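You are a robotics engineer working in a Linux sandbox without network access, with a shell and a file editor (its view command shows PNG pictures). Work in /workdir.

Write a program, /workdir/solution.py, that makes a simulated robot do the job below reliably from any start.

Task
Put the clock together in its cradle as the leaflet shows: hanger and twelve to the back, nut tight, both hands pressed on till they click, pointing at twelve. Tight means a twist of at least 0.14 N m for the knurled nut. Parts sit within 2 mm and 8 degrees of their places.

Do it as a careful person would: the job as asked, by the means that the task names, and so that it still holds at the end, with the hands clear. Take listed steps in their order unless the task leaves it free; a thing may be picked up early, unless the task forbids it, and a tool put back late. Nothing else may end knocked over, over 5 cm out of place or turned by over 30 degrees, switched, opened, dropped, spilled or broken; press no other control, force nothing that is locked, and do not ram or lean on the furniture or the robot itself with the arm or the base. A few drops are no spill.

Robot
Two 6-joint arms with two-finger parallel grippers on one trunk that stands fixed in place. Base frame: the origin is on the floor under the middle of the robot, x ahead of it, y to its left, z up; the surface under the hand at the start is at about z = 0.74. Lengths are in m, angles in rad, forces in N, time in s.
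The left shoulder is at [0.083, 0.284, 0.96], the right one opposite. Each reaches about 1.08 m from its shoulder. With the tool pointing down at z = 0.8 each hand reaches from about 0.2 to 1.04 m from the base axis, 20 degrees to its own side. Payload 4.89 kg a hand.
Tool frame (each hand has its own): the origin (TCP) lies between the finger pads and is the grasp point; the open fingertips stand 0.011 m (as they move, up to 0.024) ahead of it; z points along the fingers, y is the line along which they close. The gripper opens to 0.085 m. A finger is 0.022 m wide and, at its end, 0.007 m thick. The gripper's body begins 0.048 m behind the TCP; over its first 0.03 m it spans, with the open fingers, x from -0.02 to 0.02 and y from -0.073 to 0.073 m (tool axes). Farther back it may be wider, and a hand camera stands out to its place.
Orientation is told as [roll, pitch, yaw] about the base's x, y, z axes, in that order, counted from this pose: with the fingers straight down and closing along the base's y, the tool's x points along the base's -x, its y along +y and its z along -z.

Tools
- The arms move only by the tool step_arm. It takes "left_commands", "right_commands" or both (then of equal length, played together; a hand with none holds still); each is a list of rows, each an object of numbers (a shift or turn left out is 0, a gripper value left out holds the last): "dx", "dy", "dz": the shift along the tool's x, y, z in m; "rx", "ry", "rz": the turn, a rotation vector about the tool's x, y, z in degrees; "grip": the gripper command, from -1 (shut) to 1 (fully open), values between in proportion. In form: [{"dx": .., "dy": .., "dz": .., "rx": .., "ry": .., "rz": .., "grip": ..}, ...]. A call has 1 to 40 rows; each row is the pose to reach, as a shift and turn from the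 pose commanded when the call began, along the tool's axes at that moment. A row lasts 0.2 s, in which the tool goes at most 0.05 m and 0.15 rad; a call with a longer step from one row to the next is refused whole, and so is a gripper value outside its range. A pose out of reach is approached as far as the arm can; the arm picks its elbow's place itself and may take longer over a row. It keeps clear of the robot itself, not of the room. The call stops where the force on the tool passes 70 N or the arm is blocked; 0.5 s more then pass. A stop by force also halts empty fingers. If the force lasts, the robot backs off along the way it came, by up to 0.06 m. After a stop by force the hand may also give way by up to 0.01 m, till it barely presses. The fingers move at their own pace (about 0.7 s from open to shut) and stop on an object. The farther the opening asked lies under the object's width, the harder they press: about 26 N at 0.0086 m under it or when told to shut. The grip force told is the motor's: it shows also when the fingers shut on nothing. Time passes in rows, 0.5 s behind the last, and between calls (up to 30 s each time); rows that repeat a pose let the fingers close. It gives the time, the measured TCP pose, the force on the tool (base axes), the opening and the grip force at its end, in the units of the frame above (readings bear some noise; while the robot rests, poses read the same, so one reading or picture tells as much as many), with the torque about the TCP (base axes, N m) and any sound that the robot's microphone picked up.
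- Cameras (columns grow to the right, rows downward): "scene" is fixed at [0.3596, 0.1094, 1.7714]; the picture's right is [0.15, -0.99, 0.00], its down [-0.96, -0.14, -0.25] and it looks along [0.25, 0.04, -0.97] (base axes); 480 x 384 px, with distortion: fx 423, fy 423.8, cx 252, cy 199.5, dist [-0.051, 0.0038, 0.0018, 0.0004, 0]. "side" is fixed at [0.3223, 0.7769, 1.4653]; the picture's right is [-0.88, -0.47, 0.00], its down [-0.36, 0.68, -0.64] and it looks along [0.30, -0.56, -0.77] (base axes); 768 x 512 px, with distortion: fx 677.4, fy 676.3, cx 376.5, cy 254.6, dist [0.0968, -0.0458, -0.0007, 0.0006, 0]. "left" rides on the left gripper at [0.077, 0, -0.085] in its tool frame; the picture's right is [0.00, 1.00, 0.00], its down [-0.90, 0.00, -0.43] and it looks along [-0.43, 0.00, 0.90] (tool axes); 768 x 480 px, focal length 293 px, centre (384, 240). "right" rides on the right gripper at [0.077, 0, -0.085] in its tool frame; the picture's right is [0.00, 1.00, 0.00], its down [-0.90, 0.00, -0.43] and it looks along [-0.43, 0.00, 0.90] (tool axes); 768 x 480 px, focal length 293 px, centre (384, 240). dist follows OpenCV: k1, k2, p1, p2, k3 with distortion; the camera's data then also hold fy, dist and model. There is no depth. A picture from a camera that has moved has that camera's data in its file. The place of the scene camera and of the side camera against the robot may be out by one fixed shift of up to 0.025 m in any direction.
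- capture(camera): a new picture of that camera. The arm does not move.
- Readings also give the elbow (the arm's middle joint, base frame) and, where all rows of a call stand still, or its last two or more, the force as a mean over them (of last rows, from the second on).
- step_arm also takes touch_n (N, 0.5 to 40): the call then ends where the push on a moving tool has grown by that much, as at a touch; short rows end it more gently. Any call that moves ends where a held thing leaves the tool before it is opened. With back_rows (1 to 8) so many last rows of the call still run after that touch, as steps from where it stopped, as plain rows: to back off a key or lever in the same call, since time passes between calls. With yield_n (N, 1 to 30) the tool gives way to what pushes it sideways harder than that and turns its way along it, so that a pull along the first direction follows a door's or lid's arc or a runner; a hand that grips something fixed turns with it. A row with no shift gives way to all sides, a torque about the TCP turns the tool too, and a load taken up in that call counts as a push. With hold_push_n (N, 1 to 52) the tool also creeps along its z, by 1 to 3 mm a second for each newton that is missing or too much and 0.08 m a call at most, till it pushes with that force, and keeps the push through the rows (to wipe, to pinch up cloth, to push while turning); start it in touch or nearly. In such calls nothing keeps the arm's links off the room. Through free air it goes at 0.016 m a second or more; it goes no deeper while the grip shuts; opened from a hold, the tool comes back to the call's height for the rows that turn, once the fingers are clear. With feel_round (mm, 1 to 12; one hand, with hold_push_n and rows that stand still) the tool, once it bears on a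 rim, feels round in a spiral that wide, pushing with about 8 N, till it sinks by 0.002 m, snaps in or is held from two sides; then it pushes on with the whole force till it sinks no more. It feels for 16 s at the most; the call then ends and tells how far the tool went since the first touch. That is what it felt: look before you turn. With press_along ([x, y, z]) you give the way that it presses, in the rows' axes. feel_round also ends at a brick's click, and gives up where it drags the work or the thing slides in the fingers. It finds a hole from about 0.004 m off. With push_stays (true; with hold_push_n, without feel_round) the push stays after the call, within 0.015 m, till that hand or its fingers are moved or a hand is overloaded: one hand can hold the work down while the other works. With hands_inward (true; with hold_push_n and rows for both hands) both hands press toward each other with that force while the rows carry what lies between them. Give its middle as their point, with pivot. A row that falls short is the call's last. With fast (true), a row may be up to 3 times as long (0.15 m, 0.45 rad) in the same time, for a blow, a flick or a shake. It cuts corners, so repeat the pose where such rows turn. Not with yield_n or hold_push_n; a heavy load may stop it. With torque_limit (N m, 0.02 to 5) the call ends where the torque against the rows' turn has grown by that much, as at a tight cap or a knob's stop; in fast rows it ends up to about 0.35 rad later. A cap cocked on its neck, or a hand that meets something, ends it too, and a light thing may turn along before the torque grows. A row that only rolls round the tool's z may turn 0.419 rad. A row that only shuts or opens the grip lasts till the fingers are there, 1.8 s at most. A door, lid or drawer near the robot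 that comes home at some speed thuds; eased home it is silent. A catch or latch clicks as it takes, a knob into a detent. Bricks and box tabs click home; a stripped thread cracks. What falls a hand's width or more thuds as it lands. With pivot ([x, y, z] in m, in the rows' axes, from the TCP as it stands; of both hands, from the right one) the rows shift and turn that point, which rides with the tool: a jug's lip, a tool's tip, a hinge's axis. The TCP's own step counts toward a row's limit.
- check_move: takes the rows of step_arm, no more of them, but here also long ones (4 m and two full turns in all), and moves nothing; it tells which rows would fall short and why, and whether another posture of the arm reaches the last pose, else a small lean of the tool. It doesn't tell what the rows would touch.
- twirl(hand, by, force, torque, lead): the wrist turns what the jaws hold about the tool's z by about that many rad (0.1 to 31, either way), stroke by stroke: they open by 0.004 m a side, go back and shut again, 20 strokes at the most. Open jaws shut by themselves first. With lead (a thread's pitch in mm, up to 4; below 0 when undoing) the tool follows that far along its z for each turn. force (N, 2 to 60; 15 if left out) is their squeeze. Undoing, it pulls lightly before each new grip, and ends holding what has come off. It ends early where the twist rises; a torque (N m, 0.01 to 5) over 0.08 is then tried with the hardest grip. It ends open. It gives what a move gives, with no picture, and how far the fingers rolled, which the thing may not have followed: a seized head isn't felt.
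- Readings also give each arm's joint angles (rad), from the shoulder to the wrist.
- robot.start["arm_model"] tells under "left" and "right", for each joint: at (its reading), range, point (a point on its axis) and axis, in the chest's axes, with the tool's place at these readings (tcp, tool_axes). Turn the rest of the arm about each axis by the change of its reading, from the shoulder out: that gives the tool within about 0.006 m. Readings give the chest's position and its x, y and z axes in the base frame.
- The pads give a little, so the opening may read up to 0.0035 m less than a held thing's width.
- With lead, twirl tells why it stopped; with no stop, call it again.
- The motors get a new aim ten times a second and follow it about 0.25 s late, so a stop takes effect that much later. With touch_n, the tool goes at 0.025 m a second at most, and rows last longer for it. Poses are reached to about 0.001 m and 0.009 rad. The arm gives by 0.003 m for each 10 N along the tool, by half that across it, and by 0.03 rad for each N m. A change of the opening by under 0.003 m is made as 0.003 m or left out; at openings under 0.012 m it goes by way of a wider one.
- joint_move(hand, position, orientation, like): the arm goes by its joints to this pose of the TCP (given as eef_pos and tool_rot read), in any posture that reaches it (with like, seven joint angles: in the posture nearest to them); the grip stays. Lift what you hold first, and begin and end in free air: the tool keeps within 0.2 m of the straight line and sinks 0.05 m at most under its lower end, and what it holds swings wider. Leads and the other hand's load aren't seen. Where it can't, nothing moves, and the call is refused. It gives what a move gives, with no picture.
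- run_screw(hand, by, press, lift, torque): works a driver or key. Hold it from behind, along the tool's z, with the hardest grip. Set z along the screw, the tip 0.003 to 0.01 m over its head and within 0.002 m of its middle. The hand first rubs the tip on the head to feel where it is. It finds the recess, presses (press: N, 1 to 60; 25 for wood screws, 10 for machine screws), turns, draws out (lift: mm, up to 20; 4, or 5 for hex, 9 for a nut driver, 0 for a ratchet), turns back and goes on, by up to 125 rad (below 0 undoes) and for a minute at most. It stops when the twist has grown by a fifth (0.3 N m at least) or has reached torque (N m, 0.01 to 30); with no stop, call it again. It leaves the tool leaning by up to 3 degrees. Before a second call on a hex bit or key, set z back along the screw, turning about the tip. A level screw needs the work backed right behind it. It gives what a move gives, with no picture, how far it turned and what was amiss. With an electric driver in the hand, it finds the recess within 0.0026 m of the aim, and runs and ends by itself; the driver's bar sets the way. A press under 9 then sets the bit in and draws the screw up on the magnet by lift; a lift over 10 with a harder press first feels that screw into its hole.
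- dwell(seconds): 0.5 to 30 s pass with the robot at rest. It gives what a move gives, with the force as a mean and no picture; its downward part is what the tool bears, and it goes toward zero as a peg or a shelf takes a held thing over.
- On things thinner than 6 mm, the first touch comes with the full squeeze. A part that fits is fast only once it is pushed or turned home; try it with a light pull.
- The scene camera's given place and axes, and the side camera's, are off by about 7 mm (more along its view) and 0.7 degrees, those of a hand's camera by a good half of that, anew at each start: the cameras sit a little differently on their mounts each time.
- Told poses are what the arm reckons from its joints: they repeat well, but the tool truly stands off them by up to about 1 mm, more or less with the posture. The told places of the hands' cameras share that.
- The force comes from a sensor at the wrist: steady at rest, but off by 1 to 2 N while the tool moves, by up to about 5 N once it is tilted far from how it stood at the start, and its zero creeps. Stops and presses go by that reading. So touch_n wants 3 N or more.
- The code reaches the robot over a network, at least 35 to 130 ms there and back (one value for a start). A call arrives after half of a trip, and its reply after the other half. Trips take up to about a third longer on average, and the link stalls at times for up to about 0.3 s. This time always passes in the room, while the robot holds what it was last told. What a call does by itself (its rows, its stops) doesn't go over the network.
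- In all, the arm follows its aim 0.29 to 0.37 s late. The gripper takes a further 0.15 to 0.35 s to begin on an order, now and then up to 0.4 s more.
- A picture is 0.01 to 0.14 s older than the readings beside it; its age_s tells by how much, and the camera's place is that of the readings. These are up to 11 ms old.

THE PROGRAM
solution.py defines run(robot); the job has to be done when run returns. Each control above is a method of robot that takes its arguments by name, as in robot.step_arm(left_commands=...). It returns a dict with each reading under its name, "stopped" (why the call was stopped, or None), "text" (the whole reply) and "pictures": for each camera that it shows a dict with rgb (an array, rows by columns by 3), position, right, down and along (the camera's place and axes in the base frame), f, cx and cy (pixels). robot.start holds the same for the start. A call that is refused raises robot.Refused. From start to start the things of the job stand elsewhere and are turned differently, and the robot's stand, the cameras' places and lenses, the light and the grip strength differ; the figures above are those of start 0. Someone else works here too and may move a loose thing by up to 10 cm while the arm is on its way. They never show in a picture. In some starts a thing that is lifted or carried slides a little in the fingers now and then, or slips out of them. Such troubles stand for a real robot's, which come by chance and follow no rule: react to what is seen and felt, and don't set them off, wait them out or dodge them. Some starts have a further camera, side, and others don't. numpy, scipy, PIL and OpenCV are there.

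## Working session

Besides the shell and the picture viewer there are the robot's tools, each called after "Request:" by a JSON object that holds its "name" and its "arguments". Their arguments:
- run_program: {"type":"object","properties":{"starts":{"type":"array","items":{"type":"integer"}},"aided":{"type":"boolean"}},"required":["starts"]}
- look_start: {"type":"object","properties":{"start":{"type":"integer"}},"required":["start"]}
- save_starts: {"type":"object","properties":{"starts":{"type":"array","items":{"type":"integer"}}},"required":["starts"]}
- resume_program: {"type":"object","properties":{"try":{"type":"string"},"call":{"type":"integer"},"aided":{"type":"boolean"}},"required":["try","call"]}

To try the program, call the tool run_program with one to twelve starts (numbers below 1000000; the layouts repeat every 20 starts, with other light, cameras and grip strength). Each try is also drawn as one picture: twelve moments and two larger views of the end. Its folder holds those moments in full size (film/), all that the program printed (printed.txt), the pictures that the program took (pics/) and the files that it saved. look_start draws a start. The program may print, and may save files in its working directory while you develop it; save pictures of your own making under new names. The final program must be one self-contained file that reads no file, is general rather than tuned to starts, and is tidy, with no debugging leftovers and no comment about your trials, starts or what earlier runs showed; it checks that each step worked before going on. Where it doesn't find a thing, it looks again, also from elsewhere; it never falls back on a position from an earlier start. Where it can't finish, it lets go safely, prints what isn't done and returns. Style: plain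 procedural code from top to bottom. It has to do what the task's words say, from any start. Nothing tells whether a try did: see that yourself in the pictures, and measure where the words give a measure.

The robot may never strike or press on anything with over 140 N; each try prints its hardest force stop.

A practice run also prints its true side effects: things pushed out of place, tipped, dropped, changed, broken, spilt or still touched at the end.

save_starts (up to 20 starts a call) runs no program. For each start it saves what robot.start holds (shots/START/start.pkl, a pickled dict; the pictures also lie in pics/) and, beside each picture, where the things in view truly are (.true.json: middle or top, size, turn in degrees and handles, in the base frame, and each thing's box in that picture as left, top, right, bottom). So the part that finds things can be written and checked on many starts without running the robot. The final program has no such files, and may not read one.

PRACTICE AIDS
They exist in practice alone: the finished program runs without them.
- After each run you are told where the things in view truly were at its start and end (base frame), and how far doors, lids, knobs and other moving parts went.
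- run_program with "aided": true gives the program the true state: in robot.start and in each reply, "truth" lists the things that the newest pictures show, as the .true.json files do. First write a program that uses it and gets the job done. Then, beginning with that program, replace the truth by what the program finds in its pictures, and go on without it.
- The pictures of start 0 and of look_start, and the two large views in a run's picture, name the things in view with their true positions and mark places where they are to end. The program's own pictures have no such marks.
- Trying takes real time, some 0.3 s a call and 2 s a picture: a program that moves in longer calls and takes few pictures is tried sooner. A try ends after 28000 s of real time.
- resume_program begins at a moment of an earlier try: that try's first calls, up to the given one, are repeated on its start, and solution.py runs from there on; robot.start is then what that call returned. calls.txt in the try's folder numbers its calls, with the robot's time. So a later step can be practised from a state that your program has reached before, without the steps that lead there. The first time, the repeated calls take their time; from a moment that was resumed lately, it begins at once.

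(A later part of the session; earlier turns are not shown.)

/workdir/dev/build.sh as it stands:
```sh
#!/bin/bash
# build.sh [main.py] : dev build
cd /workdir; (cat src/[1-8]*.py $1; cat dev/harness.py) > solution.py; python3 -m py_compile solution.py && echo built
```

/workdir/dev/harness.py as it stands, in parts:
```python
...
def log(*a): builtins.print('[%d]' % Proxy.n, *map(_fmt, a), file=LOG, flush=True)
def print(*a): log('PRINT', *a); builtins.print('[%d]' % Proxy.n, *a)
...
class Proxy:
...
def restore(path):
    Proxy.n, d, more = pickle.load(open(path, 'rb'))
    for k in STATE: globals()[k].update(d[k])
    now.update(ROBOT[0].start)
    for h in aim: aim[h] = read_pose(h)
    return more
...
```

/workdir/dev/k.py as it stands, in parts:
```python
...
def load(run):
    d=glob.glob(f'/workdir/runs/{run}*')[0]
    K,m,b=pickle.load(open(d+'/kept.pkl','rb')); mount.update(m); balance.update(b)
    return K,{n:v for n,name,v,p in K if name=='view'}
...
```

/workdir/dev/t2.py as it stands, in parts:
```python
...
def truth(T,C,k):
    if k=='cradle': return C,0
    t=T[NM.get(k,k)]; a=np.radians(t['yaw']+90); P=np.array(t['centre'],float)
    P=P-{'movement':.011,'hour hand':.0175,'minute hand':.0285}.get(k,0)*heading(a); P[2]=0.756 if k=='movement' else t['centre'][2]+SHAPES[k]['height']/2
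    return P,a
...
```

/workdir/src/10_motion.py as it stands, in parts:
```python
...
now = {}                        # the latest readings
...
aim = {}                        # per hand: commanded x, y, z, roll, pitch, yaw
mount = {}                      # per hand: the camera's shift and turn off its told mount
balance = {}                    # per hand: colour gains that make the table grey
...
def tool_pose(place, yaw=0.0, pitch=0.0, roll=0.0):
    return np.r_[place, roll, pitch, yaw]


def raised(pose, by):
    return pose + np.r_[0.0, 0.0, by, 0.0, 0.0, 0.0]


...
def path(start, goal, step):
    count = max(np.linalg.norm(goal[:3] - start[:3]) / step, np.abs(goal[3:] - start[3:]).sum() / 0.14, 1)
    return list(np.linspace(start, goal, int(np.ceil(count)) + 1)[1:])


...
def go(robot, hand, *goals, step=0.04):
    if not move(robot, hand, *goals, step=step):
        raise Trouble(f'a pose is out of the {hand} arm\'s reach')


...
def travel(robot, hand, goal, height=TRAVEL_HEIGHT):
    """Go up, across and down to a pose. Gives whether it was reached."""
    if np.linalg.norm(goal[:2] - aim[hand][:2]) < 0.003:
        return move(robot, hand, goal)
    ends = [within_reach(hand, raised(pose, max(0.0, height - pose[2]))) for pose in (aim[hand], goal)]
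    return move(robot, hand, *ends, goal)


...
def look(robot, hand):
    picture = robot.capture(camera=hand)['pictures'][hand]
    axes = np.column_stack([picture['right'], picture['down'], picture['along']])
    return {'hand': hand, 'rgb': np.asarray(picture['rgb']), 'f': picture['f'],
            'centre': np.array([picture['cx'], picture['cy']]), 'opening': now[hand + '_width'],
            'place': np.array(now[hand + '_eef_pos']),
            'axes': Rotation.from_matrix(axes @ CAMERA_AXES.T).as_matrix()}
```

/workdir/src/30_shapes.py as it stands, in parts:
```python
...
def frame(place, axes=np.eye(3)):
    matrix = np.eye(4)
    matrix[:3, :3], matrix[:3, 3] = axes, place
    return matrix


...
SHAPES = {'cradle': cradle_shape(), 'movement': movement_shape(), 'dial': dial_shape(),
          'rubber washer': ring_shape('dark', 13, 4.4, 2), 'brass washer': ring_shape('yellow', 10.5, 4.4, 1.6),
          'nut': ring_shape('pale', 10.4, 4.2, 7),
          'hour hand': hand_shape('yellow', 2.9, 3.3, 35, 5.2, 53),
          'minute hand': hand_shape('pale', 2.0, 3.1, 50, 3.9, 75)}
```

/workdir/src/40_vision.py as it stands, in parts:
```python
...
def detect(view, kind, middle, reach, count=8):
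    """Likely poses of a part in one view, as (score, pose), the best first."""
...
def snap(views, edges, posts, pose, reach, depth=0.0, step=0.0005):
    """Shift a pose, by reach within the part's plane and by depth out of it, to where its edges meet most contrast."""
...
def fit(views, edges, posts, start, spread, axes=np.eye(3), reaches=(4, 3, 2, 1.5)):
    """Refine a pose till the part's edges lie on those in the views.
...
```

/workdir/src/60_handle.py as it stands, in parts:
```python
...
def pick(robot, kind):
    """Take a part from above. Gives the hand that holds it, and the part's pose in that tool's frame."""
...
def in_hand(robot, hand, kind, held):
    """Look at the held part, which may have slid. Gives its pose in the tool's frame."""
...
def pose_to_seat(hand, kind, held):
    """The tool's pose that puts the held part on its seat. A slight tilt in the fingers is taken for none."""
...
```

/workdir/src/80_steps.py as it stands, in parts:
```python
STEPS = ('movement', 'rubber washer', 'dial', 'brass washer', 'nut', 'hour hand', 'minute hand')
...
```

View /workdir/v/a.png

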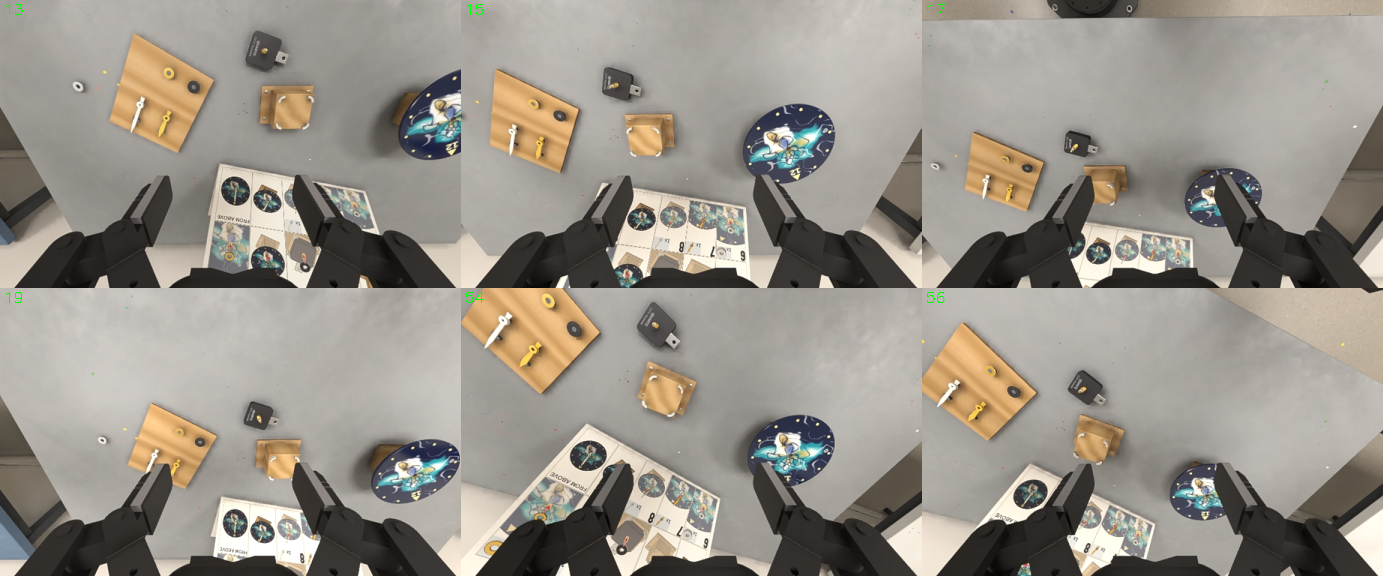

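```bash
cd /workdir && cat > dev/t20.py <<'E'
import sys; sys.path.insert(0,'/workdir/dev')
from k import *
import json,re
from multiprocessing import Pool
def f(d):
    run=d.split('/')[-1]; K,V=load(run if False else run)
    K,m,b=pickle.load(open(d+'/kept.pkl','rb')); V={n:v for n,name,v,p in K if name=='view'}; balance.update(b)
    mount['right']=np.zeros(6)
    ns=[n for n in sorted(V) if 3<=n<=19]; out=[]
    t=V[ns[-1]]['truth']; 
    s=int(re.search(r'start(\d+)',d)[1])%20
    T={}
    for g in glob.glob(f'/workdir/shots/{s}/pics/*.true.json'):
        for x in json.load(open(g))['things']: T[x['name']]=x
    c=np.array(T['poured clock face']['centre'])
    good=[];bad=[]
    for n in ns:
        v=V[n]; ahead=v['place']-0.03*v['axes'][:,0]
        for sc,p in detect(v,'dial',np.r_[ahead[:2],0.821],0.42,16):
            e=np.linalg.norm(p[:2,3]-c[:2])
            (good if e<0.02 else bad).append((round(float(sc),2),round(float(e)*1000)))
    return run,c,sorted(good)[::-1][:4],sorted(bad)[::-1][:2]
for r in Pool(8).map(f,sorted(glob.glob('/workdir/runs/02*'))): print(*r)
E
time python3 dev/t20.py; nproc
```

```text
020_start0 [0.57 0.39 0.82] [(0.93, 1), (0.85, 4), (0.62, 5)] [(0.26, 1134), (0.23, 1123)]
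020_start11 [0.66 0.36 0.82] [(0.92, 8), (0.77, 8)] [(0.31, 1103), (0.26, 1117)]
020_start14 [0.73 0.29 0.82] [(0.78, 8), (0.67, 6)] [(0.29, 1111), (0.24, 1096)]
020_start16 [0.6  0.27 0.82] [(0.93, 4), (0.92, 4), (0.34, 13)] [(0.3, 1085), (0.2, 25)]
020_start18 [0.53 0.45 0.82] [(0.94, 5), (0.63, 8)] [(0.25, 1185), (0.21, 483)]
020_start9 [0.56 0.23 0.82] [(0.94, 8), (0.83, 4), (0.73, 9), (0.56, 8)] [(0.17, 1101), (0.16, 74)]
021_start1 [0.53 0.26 0.82] [(0.88, 4), (0.87, 7), (0.69, 4)] [(0.31, 1029), (0.15, 1048)]
021_start10 [0.64 0.19 0.82] [(0.93, 6), (0.86, 8), (0.67, 8), (0.59, 11)] [(0.14, 1074), (0.09, 1066)]
021_start12 [0.6  0.34 0.82] [(0.91, 4), (0.9, 5), (0.63, 8), (0.59, 7)] [(0.28, 1125), (0.18, 1113)]
021_start18 [0.53 0.45 0.82] [(0.94, 5), (0.75, 3), (0.63, 8)] [(0.26, 1193), (0.21, 483)]
021_start2 [0.65 0.46 0.82] [(0.73, 4), (0.49, 6)] [(0.25, 1217), (0.18, 1199)]
021_start3 [0.69 0.28 0.82] [(0.88, 6), (0.78, 6), (0.68, 6)] [(0.32, 1104), (0.2, 1099)]
021_start4 [0.62 0.27 0.82] [(0.94, 6), (0.93, 6), (0.78, 8)] [(0.13, 1141), (0.12, 1126)]
021_start5 [0.68 0.28 0.82] [(0.91, 2), (0.86, 1), (0.74, 2)] [(0.18, 1135), (0.06, 1137)]
021_start6 [0.49 0.21 0.82] [(0.92, 7), (0.84, 5), (0.75, 2), (0.49, 13)] [(0.17, 1064), (0.15, 1102)]
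021_start7 [0.58 0.27 0.82] [(0.94, 10), (0.94, 8), (0.83, 9), (0.66, 8)] [(0.21, 1110), (0.17, 1120)]
021_start8 [0.66 0.43 0.82] [(0.76, 3), (0.62, 3)] [(0.26, 1187), (0.25, 1174)]
021_start9 [0.56 0.23 0.82] [(0.94, 7), (0.83, 4), (0.74, 11), (0.73, 8)] [(0.17, 1101), (0.16, 73)]
2
real	0m6.584s
user	0m8.175s
sys	0m3.892s
```

```bash
cd /workdir && rm -rf runs/02*/pics && sed -n 98,103p runs/021_start5/calls.txt | cut -c1-120; cat > dev/r1.py <<'E'
def main(robot):
    restore('/workdir/runs/021_start5/cp_rubber_washer.pkl')
    hand, held = pick(robot, 'rubber washer')
    over = raised(pose_to_seat(hand, 'rubber washer', held), 0.042)
    travel(robot, hand, over, over[2])
    log(now['right_width'])
    look(robot, 'right'); log(Proxy.truth.get('rubber washer'))
E
dev/build.sh dev/r1.py
```

```text
98 177.2 s capture
99 180.0 s step_arm
100 180.1 s capture
101 183.0 s step_arm
102 183.1 s capture
103 187.3 s step_arm
built
```

Request:
{"name": "resume_program", "arguments": {"try": "021_start5", "call": 100, "aided": true}}

```text
start 5: the program ran to its end; ended at 206 s after 15 calls; force stops 0; side effects: ck gasket is still touched; picture: runs/022_start5/film.png
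truly, at the start (base frame, m): clock movement middle [0.643, -0.145, 0.763], turned -83.0 degrees; rubber washer middle [0.736, -0.243, 0.756], turned -111.0 degrees; poured clock face middle [0.683, 0.277, 0.818], turned -35.0 degrees; brass washer middle [0.717, -0.294, 0.756], turned -111.0 degrees; knurled nut middle [0.627, -0.447, 0.744], turned 2.0 degrees; hour hand middle [0.829, -0.305, 0.758], turned -111.0 degrees; minute hand middle [0.818, -0.365, 0.758], turned -111.0 degrees; dial rest middle [0.683, 0.277, 0.777], turned -63.0 degrees; clock parts board middle [0.78, -0.318, 0.747], turned -111.0 degrees
truly, at the end (base frame, m): clock movement middle [0.746, -0.03, 0.825], turned -90.0 degrees; rubber washer middle [0.736, -0.03, 0.914], turned 156.0 degrees; poured clock face middle [0.683, 0.277, 0.818], turned -35.0 degrees; brass washer middle [0.717, -0.294, 0.756], turned -111.0 degrees; knurled nut middle [0.627, -0.447, 0.744], turned 2.0 degrees; hour hand middle [0.829, -0.305, 0.758], turned -111.0 degrees; minute hand middle [0.818, -0.365, 0.758], turned -111.0 degrees; leaflet middle [1.009, 0.076, 0.873], turned -76.0 degrees; clock parts board middle [0.78, -0.318, 0.747], turned -111.0 degrees; dial rest middle [0.683, 0.277, 0.777], turned -63.0 degrees
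```

```bash
cd /workdir && cat runs/022_start5/trace.txt | cut -c1-130 | tail -4; cat > dev/r1.py <<'E'
_sj = set_jaws
def set_jaws(robot, hand, opening):
    _sj(robot, hand, 0.0243 if opening == 0 else opening)
def main(robot):
    restore('/workdir/runs/021_start5/cp_rubber_washer.pkl')
    hand, held = pick(robot, 'rubber washer')
    over = raised(pose_to_seat(hand, 'rubber washer', held), 0.042)
    travel(robot, hand, over, over[2])
    log(now['right_width'])
    look(robot, 'right'); log(Proxy.truth.get('rubber washer'))
    in_hand(robot, hand, 'rubber washer', held)
E
dev/build.sh dev/r1.py
```

```text
109 step_arm r t199 p[ 736.6 -242.9  776.2] r[ 0.1 -0.1 10. ] F[ 0.  -0.3 -0.2] w39.3 g0 {'touch_n': 4.0} | 
111 step_arm r t200 p[ 736.5 -242.9  776.3] r[-0.2  0.1 10. ] F[-0.4 -0.4  2.5] w21.1 g30  | 
112 step_arm r t202 p[ 736.6 -242.9  795.7] r[-0.1  0.1 10. ] F[ 0.2 -0.5 -0.5] w21.1 g30  | 
114 step_arm r t205 p[734.8 -29.4 881.2] r[-0.2 -0.1 -0.3] F[-0.3 -0.7 -0.3] w0.0 g21  | 
built
```

Request:
{"name": "resume_program", "arguments": {"try": "021_start5", "call": 100, "aided": true}}

```text
start 5: the program ran to its end; ended at 206 s after 16 calls; force stops 0; side effects: ck gasket is still touched; picture: runs/023_start5/film.png
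truly, at the start (base frame, m): clock movement middle [0.643, -0.145, 0.763], turned -83.0 degrees; rubber washer middle [0.736, -0.243, 0.756], turned -111.0 degrees; poured clock face middle [0.683, 0.277, 0.818], turned -35.0 degrees; brass washer middle [0.717, -0.294, 0.756], turned -111.0 degrees; knurled nut middle [0.627, -0.447, 0.744], turned 2.0 degrees; hour hand middle [0.829, -0.305, 0.758], turned -111.0 degrees; minute hand middle [0.818, -0.365, 0.758], turned -111.0 degrees; dial rest middle [0.683, 0.277, 0.777], turned -63.0 degrees; clock parts board middle [0.78, -0.318, 0.747], turned -111.0 degrees
truly, at the end (base frame, m): clock movement middle [0.746, -0.03, 0.825], turned -90.0 degrees; rubber washer middle [0.735, -0.029, 0.861], turned -121.0 degrees; poured clock face middle [0.683, 0.277, 0.818], turned -35.0 degrees; brass washer middle [0.717, -0.294, 0.756], turned -111.0 degrees; knurled nut middle [0.627, -0.447, 0.744], turned 2.0 degrees; hour hand middle [0.829, -0.305, 0.758], turned -111.0 degrees; minute hand middle [0.818, -0.365, 0.758], turned -111.0 degrees; leaflet middle [1.009, 0.076, 0.873], turned -76.0 degrees; clock parts board middle [0.78, -0.318, 0.747], turned -111.0 degrees; dial rest middle [0.683, 0.277, 0.777], turned -63.0 degrees
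```

```bash
cd /workdir && d=$(ls -d runs/*|tail -1); cat $d/trace.txt | cut -c1-130 | tail -4; tail -8 $d/log.txt | cut -c1-220
```

```text
109 step_arm r t199 p[ 736.4 -243.2  775.9] r[ 0.  -0.1  9.9] F[ 0.7 -0.3  0. ] w39.3 g0 {'touch_n': 4.0} | 
111 step_arm r t201 p[ 736.4 -243.2  776. ] r[ 0.  -0.1  9.9] F[ 0.3 -0.3 -0.3] w25.1 g2  | 
112 step_arm r t202 p[ 736.2 -243.   795.7] r[ 0.  -0.1  9.9] F[-0.1 -0.6 -0.9] w25.1 g2  | 
114 step_arm r t206 p[734.8 -29.4 880.8] r[-0.2  0.2 -0.2] F[-0.1 -0.4 -0.5] w25.1 g2  | 
[110]       truth rubber washer [ 736. -243.  756.] yaw -21.000 tilt 0 z [0.755, 0.757]
[113] in hand rubber washer [-0.7 -0.  18.8] was [-0.3  0.1 18.8] [ 737.  -242.9  776.9] yaw -3.7 tilt 0.5 support 0.797
[113]       truth rubber washer in hand [ 736. -243.  776.] yaw -21.000 tilt 1 z [0.774, 0.777]
[114] 0.025
[115] {'name': 'rubber washer', 'centre': [0.735, -0.029, 0.861], 'size': [0.026, 0.026, 0.002], 'yaw': -121.0, 'tilt': 1, 'foot_top_z': [0.86, 0.862]}
[116] in hand rubber washer [-1.   0.  18.8] was [-0.7 -0.  18.8] [735.7 -29.4 862. ] yaw -13.9 tilt 1.9 support 0.720
[116]       truth rubber washer in hand [735. -29. 861.] yaw -31.000 tilt 1 z [0.86, 0.862]
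[116] end, real 44.448
```

```bash
cd /workdir && sed -n 255,260p runs/020_start9/calls.txt | cut -c1-120; cat > dev/r1.py <<'E'
def main(robot):
    restore('/workdir/runs/020_start9/cp_hour_hand.pkl')
    go(robot, 'right', raised(aim['right'], -0.006))
    set_jaws(robot, 'right', 0.0)
    go(robot, 'right', raised(aim['right'], 0.026), step=0.01)
    look(robot, 'right'); log(Proxy.truth.get('hour hand'), now['right_eef_pos'], now['right_width'])
    travel(robot, 'right', tool_pose([0.635, -0.03, 0.88]))
    look(robot, 'right'); log(Proxy.truth.get('hour hand'), now['right_eef_pos'], now['right_width'])
    travel(robot, 'right', tool_pose([0.61, -0.36, 0.88]))
    look(robot, 'right'); log(Proxy.truth.get('hour hand'), now['right_eef_pos'], now['right_width'])
E
sed -i "s/for k in STATE: globals()\[k\].update(d\[k\])/for k in STATE: globals()[k].update(d.get(k, {}))/" dev/harness.py
dev/build.sh dev/r1.py
```

```text
255 612.5 s step_arm
256 612.6 s capture
257 614.3 s step_arm
258 616.0 s step_arm
259 616.1 s capture
260 618.8 s step_arm
built
```

Request:
{"name": "resume_program", "arguments": {"try": "020_start9", "call": 256, "aided": true}}

```text
start 9: the program ran to its end; ended at 627 s after 9 calls; force stops 0; side effects: ck hour is still touched; picture: runs/024_start9/film.png
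truly, at the start (base frame, m): clock movement middle [0.598, -0.171, 0.763], turned -150.0 degrees; rubber washer middle [0.517, -0.369, 0.756], turned -72.0 degrees; poured clock face middle [0.555, 0.225, 0.818], turned -36.0 degrees; brass washer middle [0.534, -0.421, 0.756], turned -72.0 degrees; knurled nut middle [0.638, -0.484, 0.748], turned 105.0 degrees; hour hand middle [0.628, -0.359, 0.758], turned -72.0 degrees; minute hand middle [0.657, -0.412, 0.758], turned -72.0 degrees; clock parts board middle [0.598, -0.4, 0.747], turned -72.0 degrees; dial rest middle [0.555, 0.225, 0.777], turned -64.0 degrees; leaflet middle [0.87, 0.066, 0.873], turned -80.0 degrees
truly, at the end (base frame, m): clock movement middle [0.646, -0.03, 0.825], turned -89.0 degrees; rubber washer middle [0.636, -0.03, 0.819], turned -44.0 degrees; poured clock face middle [0.636, -0.03, 0.823], turned -91.0 degrees; brass washer middle [0.635, -0.03, 0.827], turned -77.0 degrees; knurled nut middle [0.635, -0.03, 0.831], turned 177.0 degrees; hour hand middle [0.629, -0.362, 0.867], turned -94.0 degrees; minute hand middle [0.657, -0.412, 0.758], turned -72.0 degrees; clock parts board middle [0.598, -0.4, 0.747], turned -72.0 degrees
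```

```bash
cd /workdir && d=$(ls -d runs/*|tail -1); cat $d/trace.txt | cut -c1-230 | tail -6; tail -8 $d/log.txt | cut -c1-220
```

```text
247 step_arm r t614 p[ 610.7 -364.6  772.1] r[ 0.1 -0.2 18.2] F[ 0.5  0.5 -0.2] w27.2 g0  | 
248 step_arm r t616 p[ 610.7 -364.5  772.3] r[ 0.1 -0.2 18.2] F[0.7 0.3 0.3] w14.5 g38  | 
249 step_arm r t617 p[ 610.6 -364.4  798.4] r[ 0.1 -0.2 18.2] F[ 0.7  0.4 -1.6] w14.5 g38  | 
251 step_arm r t621 p[635.2 -29.4 878.6] r[-0.1  0.3 -0.1] F[ 0.7  0.9 -0.5] w14.0 g38  | 
252 step_arm r t623 p[634.8 -30.1 879.7] r[-0.1 -0.2 -0.1] F[ 0.7  1.1 -0.9] w14.0 g38  | 
254 step_arm r t626 p[ 610.8 -360.5  881. ] r[ 0.  -0.1  0.4] F[ 1.1  1.1 -0.6] w14.0 g37  | 
[250] {'name': 'hour hand', 'centre': [0.628, -0.359, 0.784], 'size': [0.014, 0.071, 0.006], 'yaw': -72.0, 'tilt': 0, 'foot_top_z': [0.781, 0.787]} [0.6106, -0.3644, 0.7984] 0.015
[251] miss right [ 0.2  0.6 -1.4 -2.   5.  -2. ]
[253] {'name': 'hour hand', 'centre': [0.653, -0.032, 0.866], 'size': [0.014, 0.071, 0.006], 'yaw': -94.0, 'tilt': 2, 'foot_top_z': [0.862, 0.87]} [0.6348, -0.0301, 0.8797] 0.014
[255] {'name': 'hour hand', 'centre': [0.629, -0.362, 0.867], 'size': [0.014, 0.071, 0.006], 'yaw': -94.0, 'tilt': 2, 'foot_top_z': [0.863, 0.872]} [0.6108, -0.3605, 0.881] 0.014
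[255] end, real 950.115
```

```bash
cd /workdir && cat > dev/r1.py <<'E'
DEEP, ASK = 0.0, 0.0
def main(robot):
    restore('/workdir/runs/020_start9/cp_hour_hand.pkl')
    go(robot, 'right', raised(aim['right'], -DEEP))
    set_jaws(robot, 'right', ASK)
    go(robot, 'right', raised(aim['right'], 0.02+DEEP), step=0.01)
    def show():
        look(robot, 'right'); t=Proxy.truth.get('hour hand'); builtins.print(t and (t['centre'],t['yaw'],t['tilt']), now['right_eef_pos'], now['right_width'], now['right_grip_force'])
    show()
    try: travel(robot, 'right', tool_pose([0.635, -0.03, 0.88]))
    except Trouble as t: builtins.print(t); robot.dwell(seconds=2)
    show()
E
dev/build.sh dev/r1.py
```

```text
built
```

Request:
{"name": "resume_program", "arguments": {"try": "020_start9", "call": 256, "aided": true}}

```text
start 9: the program ran to its end; ended at 622 s after 6 calls; force stops 0; side effects: ck hour is still touched; picture: runs/025_start9/film.png
truly, at the start (base frame, m): clock movement middle [0.598, -0.171, 0.763], turned -150.0 degrees; rubber washer middle [0.517, -0.369, 0.756], turned -72.0 degrees; poured clock face middle [0.555, 0.225, 0.818], turned -36.0 degrees; brass washer middle [0.534, -0.421, 0.756], turned -72.0 degrees; knurled nut middle [0.638, -0.484, 0.748], turned 105.0 degrees; hour hand middle [0.628, -0.359, 0.758], turned -72.0 degrees; minute hand middle [0.657, -0.412, 0.758], turned -72.0 degrees; clock parts board middle [0.598, -0.4, 0.747], turned -72.0 degrees; dial rest middle [0.555, 0.225, 0.777], turned -64.0 degrees; leaflet middle [0.87, 0.066, 0.873], turned -80.0 degrees
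truly, at the end (base frame, m): poured clock face middle [0.636, -0.03, 0.823], turned -91.0 degrees; knurled nut middle [0.635, -0.03, 0.831], turned 177.0 degrees; hour hand middle [0.652, -0.029, 0.858], turned -90.0 degrees; minute hand middle [0.657, -0.412, 0.758], turned -72.0 degrees; leaflet middle [0.87, 0.066, 0.873], turned -80.0 degrees; dial rest middle [0.555, 0.225, 0.777], turned -64.0 degrees; clock parts board middle [0.598, -0.4, 0.747], turned -72.0 degrees
([0.628, -0.359, 0.778], -72.0, 1) [0.6106, -0.3644, 0.7983] 0.0145 37.9
([0.652, -0.029, 0.858], -90.0, 0) [0.6348, -0.0294, 0.8789] 0.0145 38.1
```

```bash
cd /workdir && d=$(ls -d runs/*|tail -1); cat $d/printed.txt; sed -i 's/^DEEP, ASK = .*/DEEP, ASK = 0.0, 0.0125/' dev/r1.py; dev/build.sh dev/r1.py
```

```text
([0.628, -0.359, 0.778], -72.0, 1) [0.6106, -0.3644, 0.7983] 0.0145 37.9
([0.652, -0.029, 0.858], -90.0, 0) [0.6348, -0.0294, 0.8789] 0.0145 38.1
built
```

Request:
{"name": "resume_program", "arguments": {"try": "020_start9", "call": 256, "aided": true}}

```text
start 9: the program ran to its end; ended at 623 s after 6 calls; force stops 0; side effects: ck hour is still touched; picture: runs/026_start9/film.png
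truly, at the start (base frame, m): clock movement middle [0.598, -0.171, 0.763], turned -150.0 degrees; rubber washer middle [0.517, -0.369, 0.756], turned -72.0 degrees; poured clock face middle [0.555, 0.225, 0.818], turned -36.0 degrees; brass washer middle [0.534, -0.421, 0.756], turned -72.0 degrees; knurled nut middle [0.638, -0.484, 0.748], turned 105.0 degrees; hour hand middle [0.628, -0.359, 0.758], turned -72.0 degrees; minute hand middle [0.657, -0.412, 0.758], turned -72.0 degrees; clock parts board middle [0.598, -0.4, 0.747], turned -72.0 degrees; dial rest middle [0.555, 0.225, 0.777], turned -64.0 degrees; leaflet middle [0.87, 0.066, 0.873], turned -80.0 degrees
truly, at the end (base frame, m): poured clock face middle [0.636, -0.03, 0.823], turned -91.0 degrees; knurled nut middle [0.635, -0.03, 0.831], turned 177.0 degrees; hour hand middle [0.653, -0.029, 0.858], turned -90.0 degrees; minute hand middle [0.657, -0.412, 0.758], turned -72.0 degrees; leaflet middle [0.87, 0.066, 0.873], turned -80.0 degrees; dial rest middle [0.555, 0.225, 0.777], turned -64.0 degrees; clock parts board middle [0.598, -0.4, 0.747], turned -72.0 degrees
([0.628, -0.359, 0.778], -72.0, 1) [0.6109, -0.3644, 0.7982] 0.0145 17.7
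([0.653, -0.029, 0.858], -90.0, 1) [0.6349, -0.0293, 0.8793] 0.0145 17.9
```

```bash
cd /workdir && d=$(ls -d runs/*|tail -1); cat $d/printed.txt; sed -i 's/^DEEP, ASK = .*/DEEP, ASK = 0.0025, 0.0/' dev/r1.py; dev/build.sh dev/r1.py
```

```text
([0.628, -0.359, 0.778], -72.0, 1) [0.6109, -0.3644, 0.7982] 0.0145 17.7
([0.653, -0.029, 0.858], -90.0, 1) [0.6349, -0.0293, 0.8793] 0.0145 17.9
built
```

Request:
{"name": "resume_program", "arguments": {"try": "020_start9", "call": 256, "aided": true}}

```text
start 9: the program ran to its end; ended at 622 s after 6 calls; force stops 0; side effects: ck hour is still touched; picture: runs/027_start9/film.png
truly, at the start (base frame, m): clock movement middle [0.598, -0.171, 0.763], turned -150.0 degrees; rubber washer middle [0.517, -0.369, 0.756], turned -72.0 degrees; poured clock face middle [0.555, 0.225, 0.818], turned -36.0 degrees; brass washer middle [0.534, -0.421, 0.756], turned -72.0 degrees; knurled nut middle [0.638, -0.484, 0.748], turned 105.0 degrees; hour hand middle [0.628, -0.359, 0.758], turned -72.0 degrees; minute hand middle [0.657, -0.412, 0.758], turned -72.0 degrees; clock parts board middle [0.598, -0.4, 0.747], turned -72.0 degrees; dial rest middle [0.555, 0.225, 0.777], turned -64.0 degrees; leaflet middle [0.87, 0.066, 0.873], turned -80.0 degrees
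truly, at the end (base frame, m): poured clock face middle [0.636, -0.03, 0.823], turned -91.0 degrees; knurled nut middle [0.635, -0.03, 0.831], turned 177.0 degrees; hour hand middle [0.652, -0.029, 0.862], turned -90.0 degrees; minute hand middle [0.657, -0.412, 0.758], turned -72.0 degrees; leaflet middle [0.87, 0.066, 0.873], turned -80.0 degrees; dial rest middle [0.555, 0.225, 0.777], turned -64.0 degrees; clock parts board middle [0.598, -0.4, 0.747], turned -72.0 degrees
([0.628, -0.359, 0.781], -72.0, 0) [0.6106, -0.3644, 0.798] 0.0145 37.5
([0.652, -0.029, 0.862], -90.0, 0) [0.6346, -0.0292, 0.8791] 0.0145 37.9
```

```bash
cd /workdir && d=$(ls -d runs/*|tail -1); cat $d/printed.txt
```

```text
([0.628, -0.359, 0.781], -72.0, 0) [0.6106, -0.3644, 0.798] 0.0145 37.5
([0.652, -0.029, 0.862], -90.0, 0) [0.6346, -0.0292, 0.8791] 0.0145 37.9
```

```bash
cd /workdir
for d in runs/02[01]*; do echo $d $(grep -E "on seat dial" $d/log.txt | head -1| sed 's/.*\] yaw/yaw/;s/tilt.*//') $(grep -E "^\[[0-9]+\] dial \[" $d/log.txt | head -1 | sed 's/.*\] yaw/yaw/;s/tilt.*//') $(grep twirl $d/trace.txt | tail -2 | sed 's/.*rolled: //;s/stopped.*//') n=$(grep -c twirl $d/trace.txt) g=$(grep -m1 -oE "w7\.[0-9] g[0-9]+" $d/trace.txt) $(grep "on seat nut" $d/log.txt | sed 's/.*off/off/;s/askew.*//') $(grep "truth movement \[" $d/log.txt | tail -1 | sed 's/.*yaw/mov/;s/tilt.*//'); done; grep twirl runs/021_start7/trace.txt | cut -c1-420 | tail -2
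```

```text
runs/020_start0 yaw 0.0 yaw 0.0 6.283 strokes: 4 0.017 strokes: 2 n=7 g=w7.6 g26 off [-0.4 0.3 0.8] mov 0.000
runs/020_start11 yaw 0.3 yaw 0.0 6.283 strokes: 4 0.157 strokes: 2 n=7 g=w7.7 g26 off [-0.5 -0.1 1.3] mov 0.000
runs/020_start14 yaw 0.5 yaw 0.0 6.283 strokes: 4 0.227 strokes: 2 n=7 g=w7.2 g29 off [ 0.1 -0. 1.2] mov 0.000
runs/020_start16 yaw 0.5 yaw 0.0 6.283 strokes: 4 0.017 strokes: 2 n=7 g=w7.6 g34 off [ 0.5 -0.1 0.3] mov 0.000
runs/020_start18 n=0 g=
runs/020_start9 yaw 1.1 yaw 0.0 6.283 strokes: 4 0.244 strokes: 2 n=7 g=w7.3 g38 off [-1. -0.2 0.6] mov 0.000
runs/021_start1 yaw 2.8 yaw 0.0 6.283 strokes: 4 0.908 strokes: 2 n=7 g=w7.5 g20 off [ 0.1 -0.4 0. ] mov 0.000
runs/021_start10 yaw 2.5 yaw 0.0 6.283 strokes: 4 0.017 strokes: 2 n=7 g=w7.6 g39 off [0.6 0.1 0.2] mov 0.000
runs/021_start12 yaw 2.3 yaw 0.0 6.283 strokes: 4 0.157 strokes: 2 n=7 g=w7.5 g21 off [0.5 0.1 0.6] mov 0.000
runs/021_start18 yaw 3.1 yaw 0.0 6.283 strokes: 4 0.157 strokes: 2 n=7 g=w7.6 g29 off [ 0.1 -0.3 -0.2] mov 0.000
runs/021_start2 n=0 g=
runs/021_start3 yaw 2.6 yaw 0.0 6.283 strokes: 4 0.524 strokes: 2 n=7 g=w7.6 g24 off [ 0.3 -0. 0. ] mov 0.000
runs/021_start4 yaw 2.0 yaw 0.0 6.283 strokes: 4 0.122 strokes: 2 n=7 g=w7.7 g29 off [ 0.6 -0.3 -0. ] mov -1.000
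runs/021_start5 yaw 0.0 n=0 g=w7.6 g30 mov 0.000
runs/021_start6 yaw 2.4 yaw 0.0 6.283 strokes: 4 0.489 strokes: 2 n=7 g=w7.5 g32 off [ 0.1 -0.5 -0.2] mov 0.000
runs/021_start7 yaw 2.6 yaw 0.0 6.283 strokes: 4 5.882 strokes: 5 n=6 g=w7.7 g32 off [ 0.3 -0.1 0.1] mov 0.000
runs/021_start8 yaw 2.2 yaw -0.2 6.283 strokes: 4 0.227 strokes: 2 n=7 g=w7.7 g25 off [ 0.4 0.1 -0.1] mov 0.000
runs/021_start9 yaw 2.9 yaw 0.0 6.283 strokes: 4 0.454 strokes: 2 n=7 g=w7.3 g37 off [ 0.4 -0.3 0.1] mov 0.000
240 twirl r t562 p[684.8  19.8 852.7] r[0.6 0.4 0. ] F[ 0.2  0.4 -0.2] w31.7 g0 {'by': 6.283185307179586, 'force': 15, 'torque': 0.2, 'lead': 1.0} | fingers rolled: 6.283 strokes: 4
242 twirl r t603 p[685.1  19.9 853. ] r[-0.1  0.  17.3] F[ 0.4  0.5 -0.1] w31.7 g0 {'by': 6.283185307179586, 'force': 15, 'torque': 0.2, 'lead': 1.0} | fingers rolled: 5.882 strokes: 5 stopped: the twist at the wrist rose to the torque asked for
```

```bash
cd /workdir && for d in runs/02[01]*; do grep -q twirl $d/trace.txt && echo $d $(grep -E "on seat dial" $d/log.txt | head -1| sed 's/ tilt.*//;s/.*\] yaw/yaw/') "->" $(grep -E "^\[[0-9]+\] dial \[" $d/log.txt | head -1 | sed 's/ tilt.*//;s/.*\] yaw/yaw/') $(grep twirl $d/trace.txt | tail -1 | sed 's/.*rolled: //;s/stopped.*//') g=$(grep -m1 -oE "w7\.[0-9] g[0-9]+" $d/trace.txt); done; grep -A6 -E "^24[0-2] " runs/021_start7/calls.txt | head -4
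```

```text
runs/020_start0 yaw 0.0 -> yaw 0.0 0.017 strokes: 2 g=w7.6 g26
runs/020_start11 yaw 0.3 -> yaw 0.0 0.157 strokes: 2 g=w7.7 g26
runs/020_start14 yaw 0.5 -> yaw 0.0 0.227 strokes: 2 g=w7.2 g29
runs/020_start16 yaw 0.5 -> yaw 0.0 0.017 strokes: 2 g=w7.6 g34
runs/020_start9 yaw 1.1 -> yaw 0.0 0.244 strokes: 2 g=w7.3 g38
runs/021_start1 yaw 2.8 -> yaw 0.0 0.908 strokes: 2 g=w7.5 g20
runs/021_start10 yaw 2.5 -> yaw 0.0 0.017 strokes: 2 g=w7.6 g39
runs/021_start12 yaw 2.3 -> yaw 0.0 0.157 strokes: 2 g=w7.5 g21
runs/021_start18 yaw 3.1 -> yaw 0.0 0.157 strokes: 2 g=w7.6 g29
runs/021_start3 yaw 2.6 -> yaw 0.0 0.524 strokes: 2 g=w7.6 g24
runs/021_start4 yaw 2.0 -> yaw 0.0 0.122 strokes: 2 g=w7.7 g29
runs/021_start6 yaw 2.4 -> yaw 0.0 0.489 strokes: 2 g=w7.5 g32
runs/021_start7 yaw 2.6 -> yaw 0.0 5.882 strokes: 5 g=w7.7 g32
runs/021_start8 yaw 2.2 -> yaw -0.2 0.227 strokes: 2 g=w7.7 g25
runs/021_start9 yaw 2.9 -> yaw 0.0 0.454 strokes: 2 g=w7.3 g37
240 562.0 s twirl
241 563.4 s step_arm
242 602.9 s twirl
243 604.6 s step_arm
```

```bash
cd /workdir && for d in runs/02[01]*; do grep -q twirl $d/trace.txt && echo $d $(grep -E "on seat dial" $d/log.txt | head -1| sed 's/ tilt.*//;s/.*\] yaw/yaw/') "->" $(grep -E "^\[[0-9]+\] dial \[" $d/log.txt | tail -1 | sed 's/ tilt.*//;s/.*\] yaw/yaw/') $(grep twirl $d/trace.txt | tail -1 | sed 's/.*rolled: //;s/stopped.*//') g=$(grep -m1 -oE "w7\.[0-9] g[0-9]+" $d/trace.txt); done
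```

```text
runs/020_start0 yaw 0.0 -> yaw 0.8 0.017 strokes: 2 g=w7.6 g26
runs/020_start11 yaw 0.3 -> yaw 1.0 0.157 strokes: 2 g=w7.7 g26
runs/020_start14 yaw 0.5 -> yaw 0.9 0.227 strokes: 2 g=w7.2 g29
runs/020_start16 yaw 0.5 -> yaw -1.6 0.017 strokes: 2 g=w7.6 g34
runs/020_start9 yaw 1.1 -> yaw -1.0 0.244 strokes: 2 g=w7.3 g38
runs/021_start1 yaw 2.8 -> yaw -2.0 0.908 strokes: 2 g=w7.5 g20
runs/021_start10 yaw 2.5 -> yaw -0.4 0.017 strokes: 2 g=w7.6 g39
runs/021_start12 yaw 2.3 -> yaw 2.0 0.157 strokes: 2 g=w7.5 g21
runs/021_start18 yaw 3.1 -> yaw 1.0 0.157 strokes: 2 g=w7.6 g29
runs/021_start3 yaw 2.6 -> yaw 1.5 0.524 strokes: 2 g=w7.6 g24
runs/021_start4 yaw 2.0 -> yaw -1.3 0.122 strokes: 2 g=w7.7 g29
runs/021_start6 yaw 2.4 -> yaw -0.7 0.489 strokes: 2 g=w7.5 g32
runs/021_start7 yaw 2.6 -> yaw -4.6 5.882 strokes: 5 g=w7.7 g32
runs/021_start8 yaw 2.2 -> yaw -0.2 0.227 strokes: 2 g=w7.7 g25
runs/021_start9 yaw 2.9 -> yaw -1.0 0.454 strokes: 2 g=w7.3 g37
```

```bash
cd /workdir && cat > dev/t21.py <<'E'
import sys; sys.path.insert(0,'/workdir/dev')
from k import *
import re
from multiprocessing import Pool
def f(d):
    K,m,b=pickle.load(open(d+'/kept.pkl','rb')); balance.update(b); mount.update(m)
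    was={}
    for l in open(d+'/log.txt'):
        q=re.match(r'\[(\d+)\] in hand ([a-z ]+) \[(.*?)\] was \[(.*?)\]',l)
        if q: was[int(q[1])]=np.array(q[4].split(),float)/1000
    out=[]; prev={}
    for n,name,v,p in K:
        if not name.endswith('in hand'): continue
        kind=name[:-8]; sh=SHAPES[kind]; tool=frame(v['place'],v['axes'])
        held=np.linalg.inv(tool)@p
        first = not(kind in prev and n-prev[kind][0]<=4)
        start=held.copy() if first else prev[kind][1].copy()
        start[:3,3]=was[n]; prev[kind]=(n,held)
        edges,posts=sh['edges']+sh.get('hanger',[]),sh.get('posts',[])
        spin=1e-5 if sh.get('round') else 0.1
        pose=snap([v],edges,posts,tool@start,0.006,0.008,0.001)
        pose,s=fit([v],edges,posts,pose,[0.002,0.001,0.004,0.01,0.03,spin],tool[:3,:3])
        dd=((np.linalg.inv(tool)@pose)[:3,3]-start[:3,3])*1000
        out.append((kind,first,d[-11:],n,dd,s,np.linalg.norm(held[:3,3]-was[n])*1000))
    return out
R=sum(Pool(2).map(f,sorted(glob.glob('/workdir/runs/02[01]*'))),[])
for kind in STEPS:
    for first in (True,False):
        r=[x for x in R if x[0]==kind and x[1]==first]
        if not r: continue
        D=np.array([x[4] for x in r]); print(kind,first,len(r),'median',np.median(D,0),'mad',1.5*np.median(abs(D-np.median(D,0)),0),'support',np.percentile([x[5] for x in r],[0,50]),'tight shift',np.sort([x[6] for x in r])[-3:])
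        for x in r:
            if np.linalg.norm(x[4]-np.median(D,0))>1.5: print('      ',x[2],x[3],x[4],round(x[5],2))
E
time python3 dev/t21.py
```

```text
movement True 20 median [ 0.13 -0.   -0.07] mad [0.59 0.24 0.64] support [0.46 0.87] tight shift [0.99 2.84 3.48]
       020_start11 82 [-1.14  0.39  1.57] 0.75
       /021_start3 84 [-0.86 -0.93  1.59] 0.8
       /021_start4 95 [-4.53 -0.86  6.53] 0.46
       /021_start4 104 [ 1.58 -1.46  6.14] 0.88
       /021_start4 113 [-1.51  0.02  5.58] 0.88
       /021_start6 84 [-1.16  0.17  1.87] 0.82
movement False 19 median [ 0.01  0.06 -0.02] mad [0.09 0.17 0.38] support [0.42 0.83] tight shift [0.93 1.86 2.95]
       /021_start4 88 [-0.01  0.12  7.17] 0.9
       /021_start4 97 [-2.32  1.09  6.64] 0.42
       /021_start4 106 [-1.63  0.06  5.95] 0.84
rubber washer True 18 median [-3.23  0.04  3.68] mad [0.9  0.37 1.09] support [0.49 0.57] tight shift [0.85 0.93 0.99]
       /020_start0 110 [-4.52  0.17  5.69] 0.59
       020_start14 110 [-4.54  0.63  5.37] 0.51
       /021_start9 120 [-0.02 -0.32 -0.56] 0.62
       /021_start9 129 [-1.26 -0.63  1.  ] 0.62
rubber washer False 17 median [-4.07  0.09  5.33] mad [1.28 0.2  1.15] support [0.4  0.55] tight shift [0.58 0.71 4.65]
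       020_start16 114 [-5.52  0.09  6.73] 0.55
       021_start12 115 [-1.94  0.08  1.67] 0.49
       /021_start8 130 [-3.21  0.03  3.9 ] 0.55
       /021_start9 113 [-3.19  0.05 -2.2 ] 0.47
       /021_start9 122 [ 1.33  0.23 -1.87] 0.56
       /021_start9 131 [-0.62  0.52  1.1 ] 0.6
brass washer True 15 median [-0.06  0.06  0.11] mad [0.57 0.14 0.95] support [0.67 0.75] tight shift [0.46 0.51 0.59]
       020_start16 194 [ 0.68  0.57 -1.16] 0.74
brass washer False 15 median [-0.22 -0.05  0.32] mad [0.38 0.25 0.39] support [0.74 0.8 ] tight shift [0.35 0.36 0.39]
nut True 16 median [-0.03  0.07 -0.15] mad [0.45 0.34 0.44] support [0.64 0.79] tight shift [0.61 0.64 0.82]
nut False 16 median [ 0.48  0.03 -0.75] mad [0.29 0.11 0.59] support [0.61 0.71] tight shift [0.31 0.33 0.49]
hour hand True 15 median [-0.55  0.05  0.42] mad [0.37 0.28 0.73] support [0.7  0.78] tight shift [0.71 0.8  0.86]
       021_start12 263 [ 0.95 -0.18 -0.83] 0.72
hour hand False 14 median [-0.45  0.02  0.48] mad [0.61 0.06 0.77] support [0.72 0.79] tight shift [0.15 0.19 0.24]
       020_start14 264 [-1.64  0.03  2.36] 0.74
minute hand True 14 median [-0.06  0.2   0.24] mad [0.95 0.36 1.1 ] support [0.73 0.8 ] tight shift [0.57 0.6  0.99]
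       020_start16 291 [-1.16  0.59  1.33] 0.82
       021_start12 290 [ 1.23  0.41 -1.47] 0.77
       /021_start6 291 [-1.19  0.01  1.34] 0.8
       /021_start7 292 [-1.25  0.57  2.07] 0.8
minute hand False 14 median [ 0.14  0.04 -0.38] mad [0.47 0.04 0.83] support [0.5  0.73] tight shift [0.15 0.31 1.64]
       021_start18 288 [ 1.33  0.22 -3.95] 0.5
real	0m6.481s
user	0m6.483s
sys	0m2.174s
```

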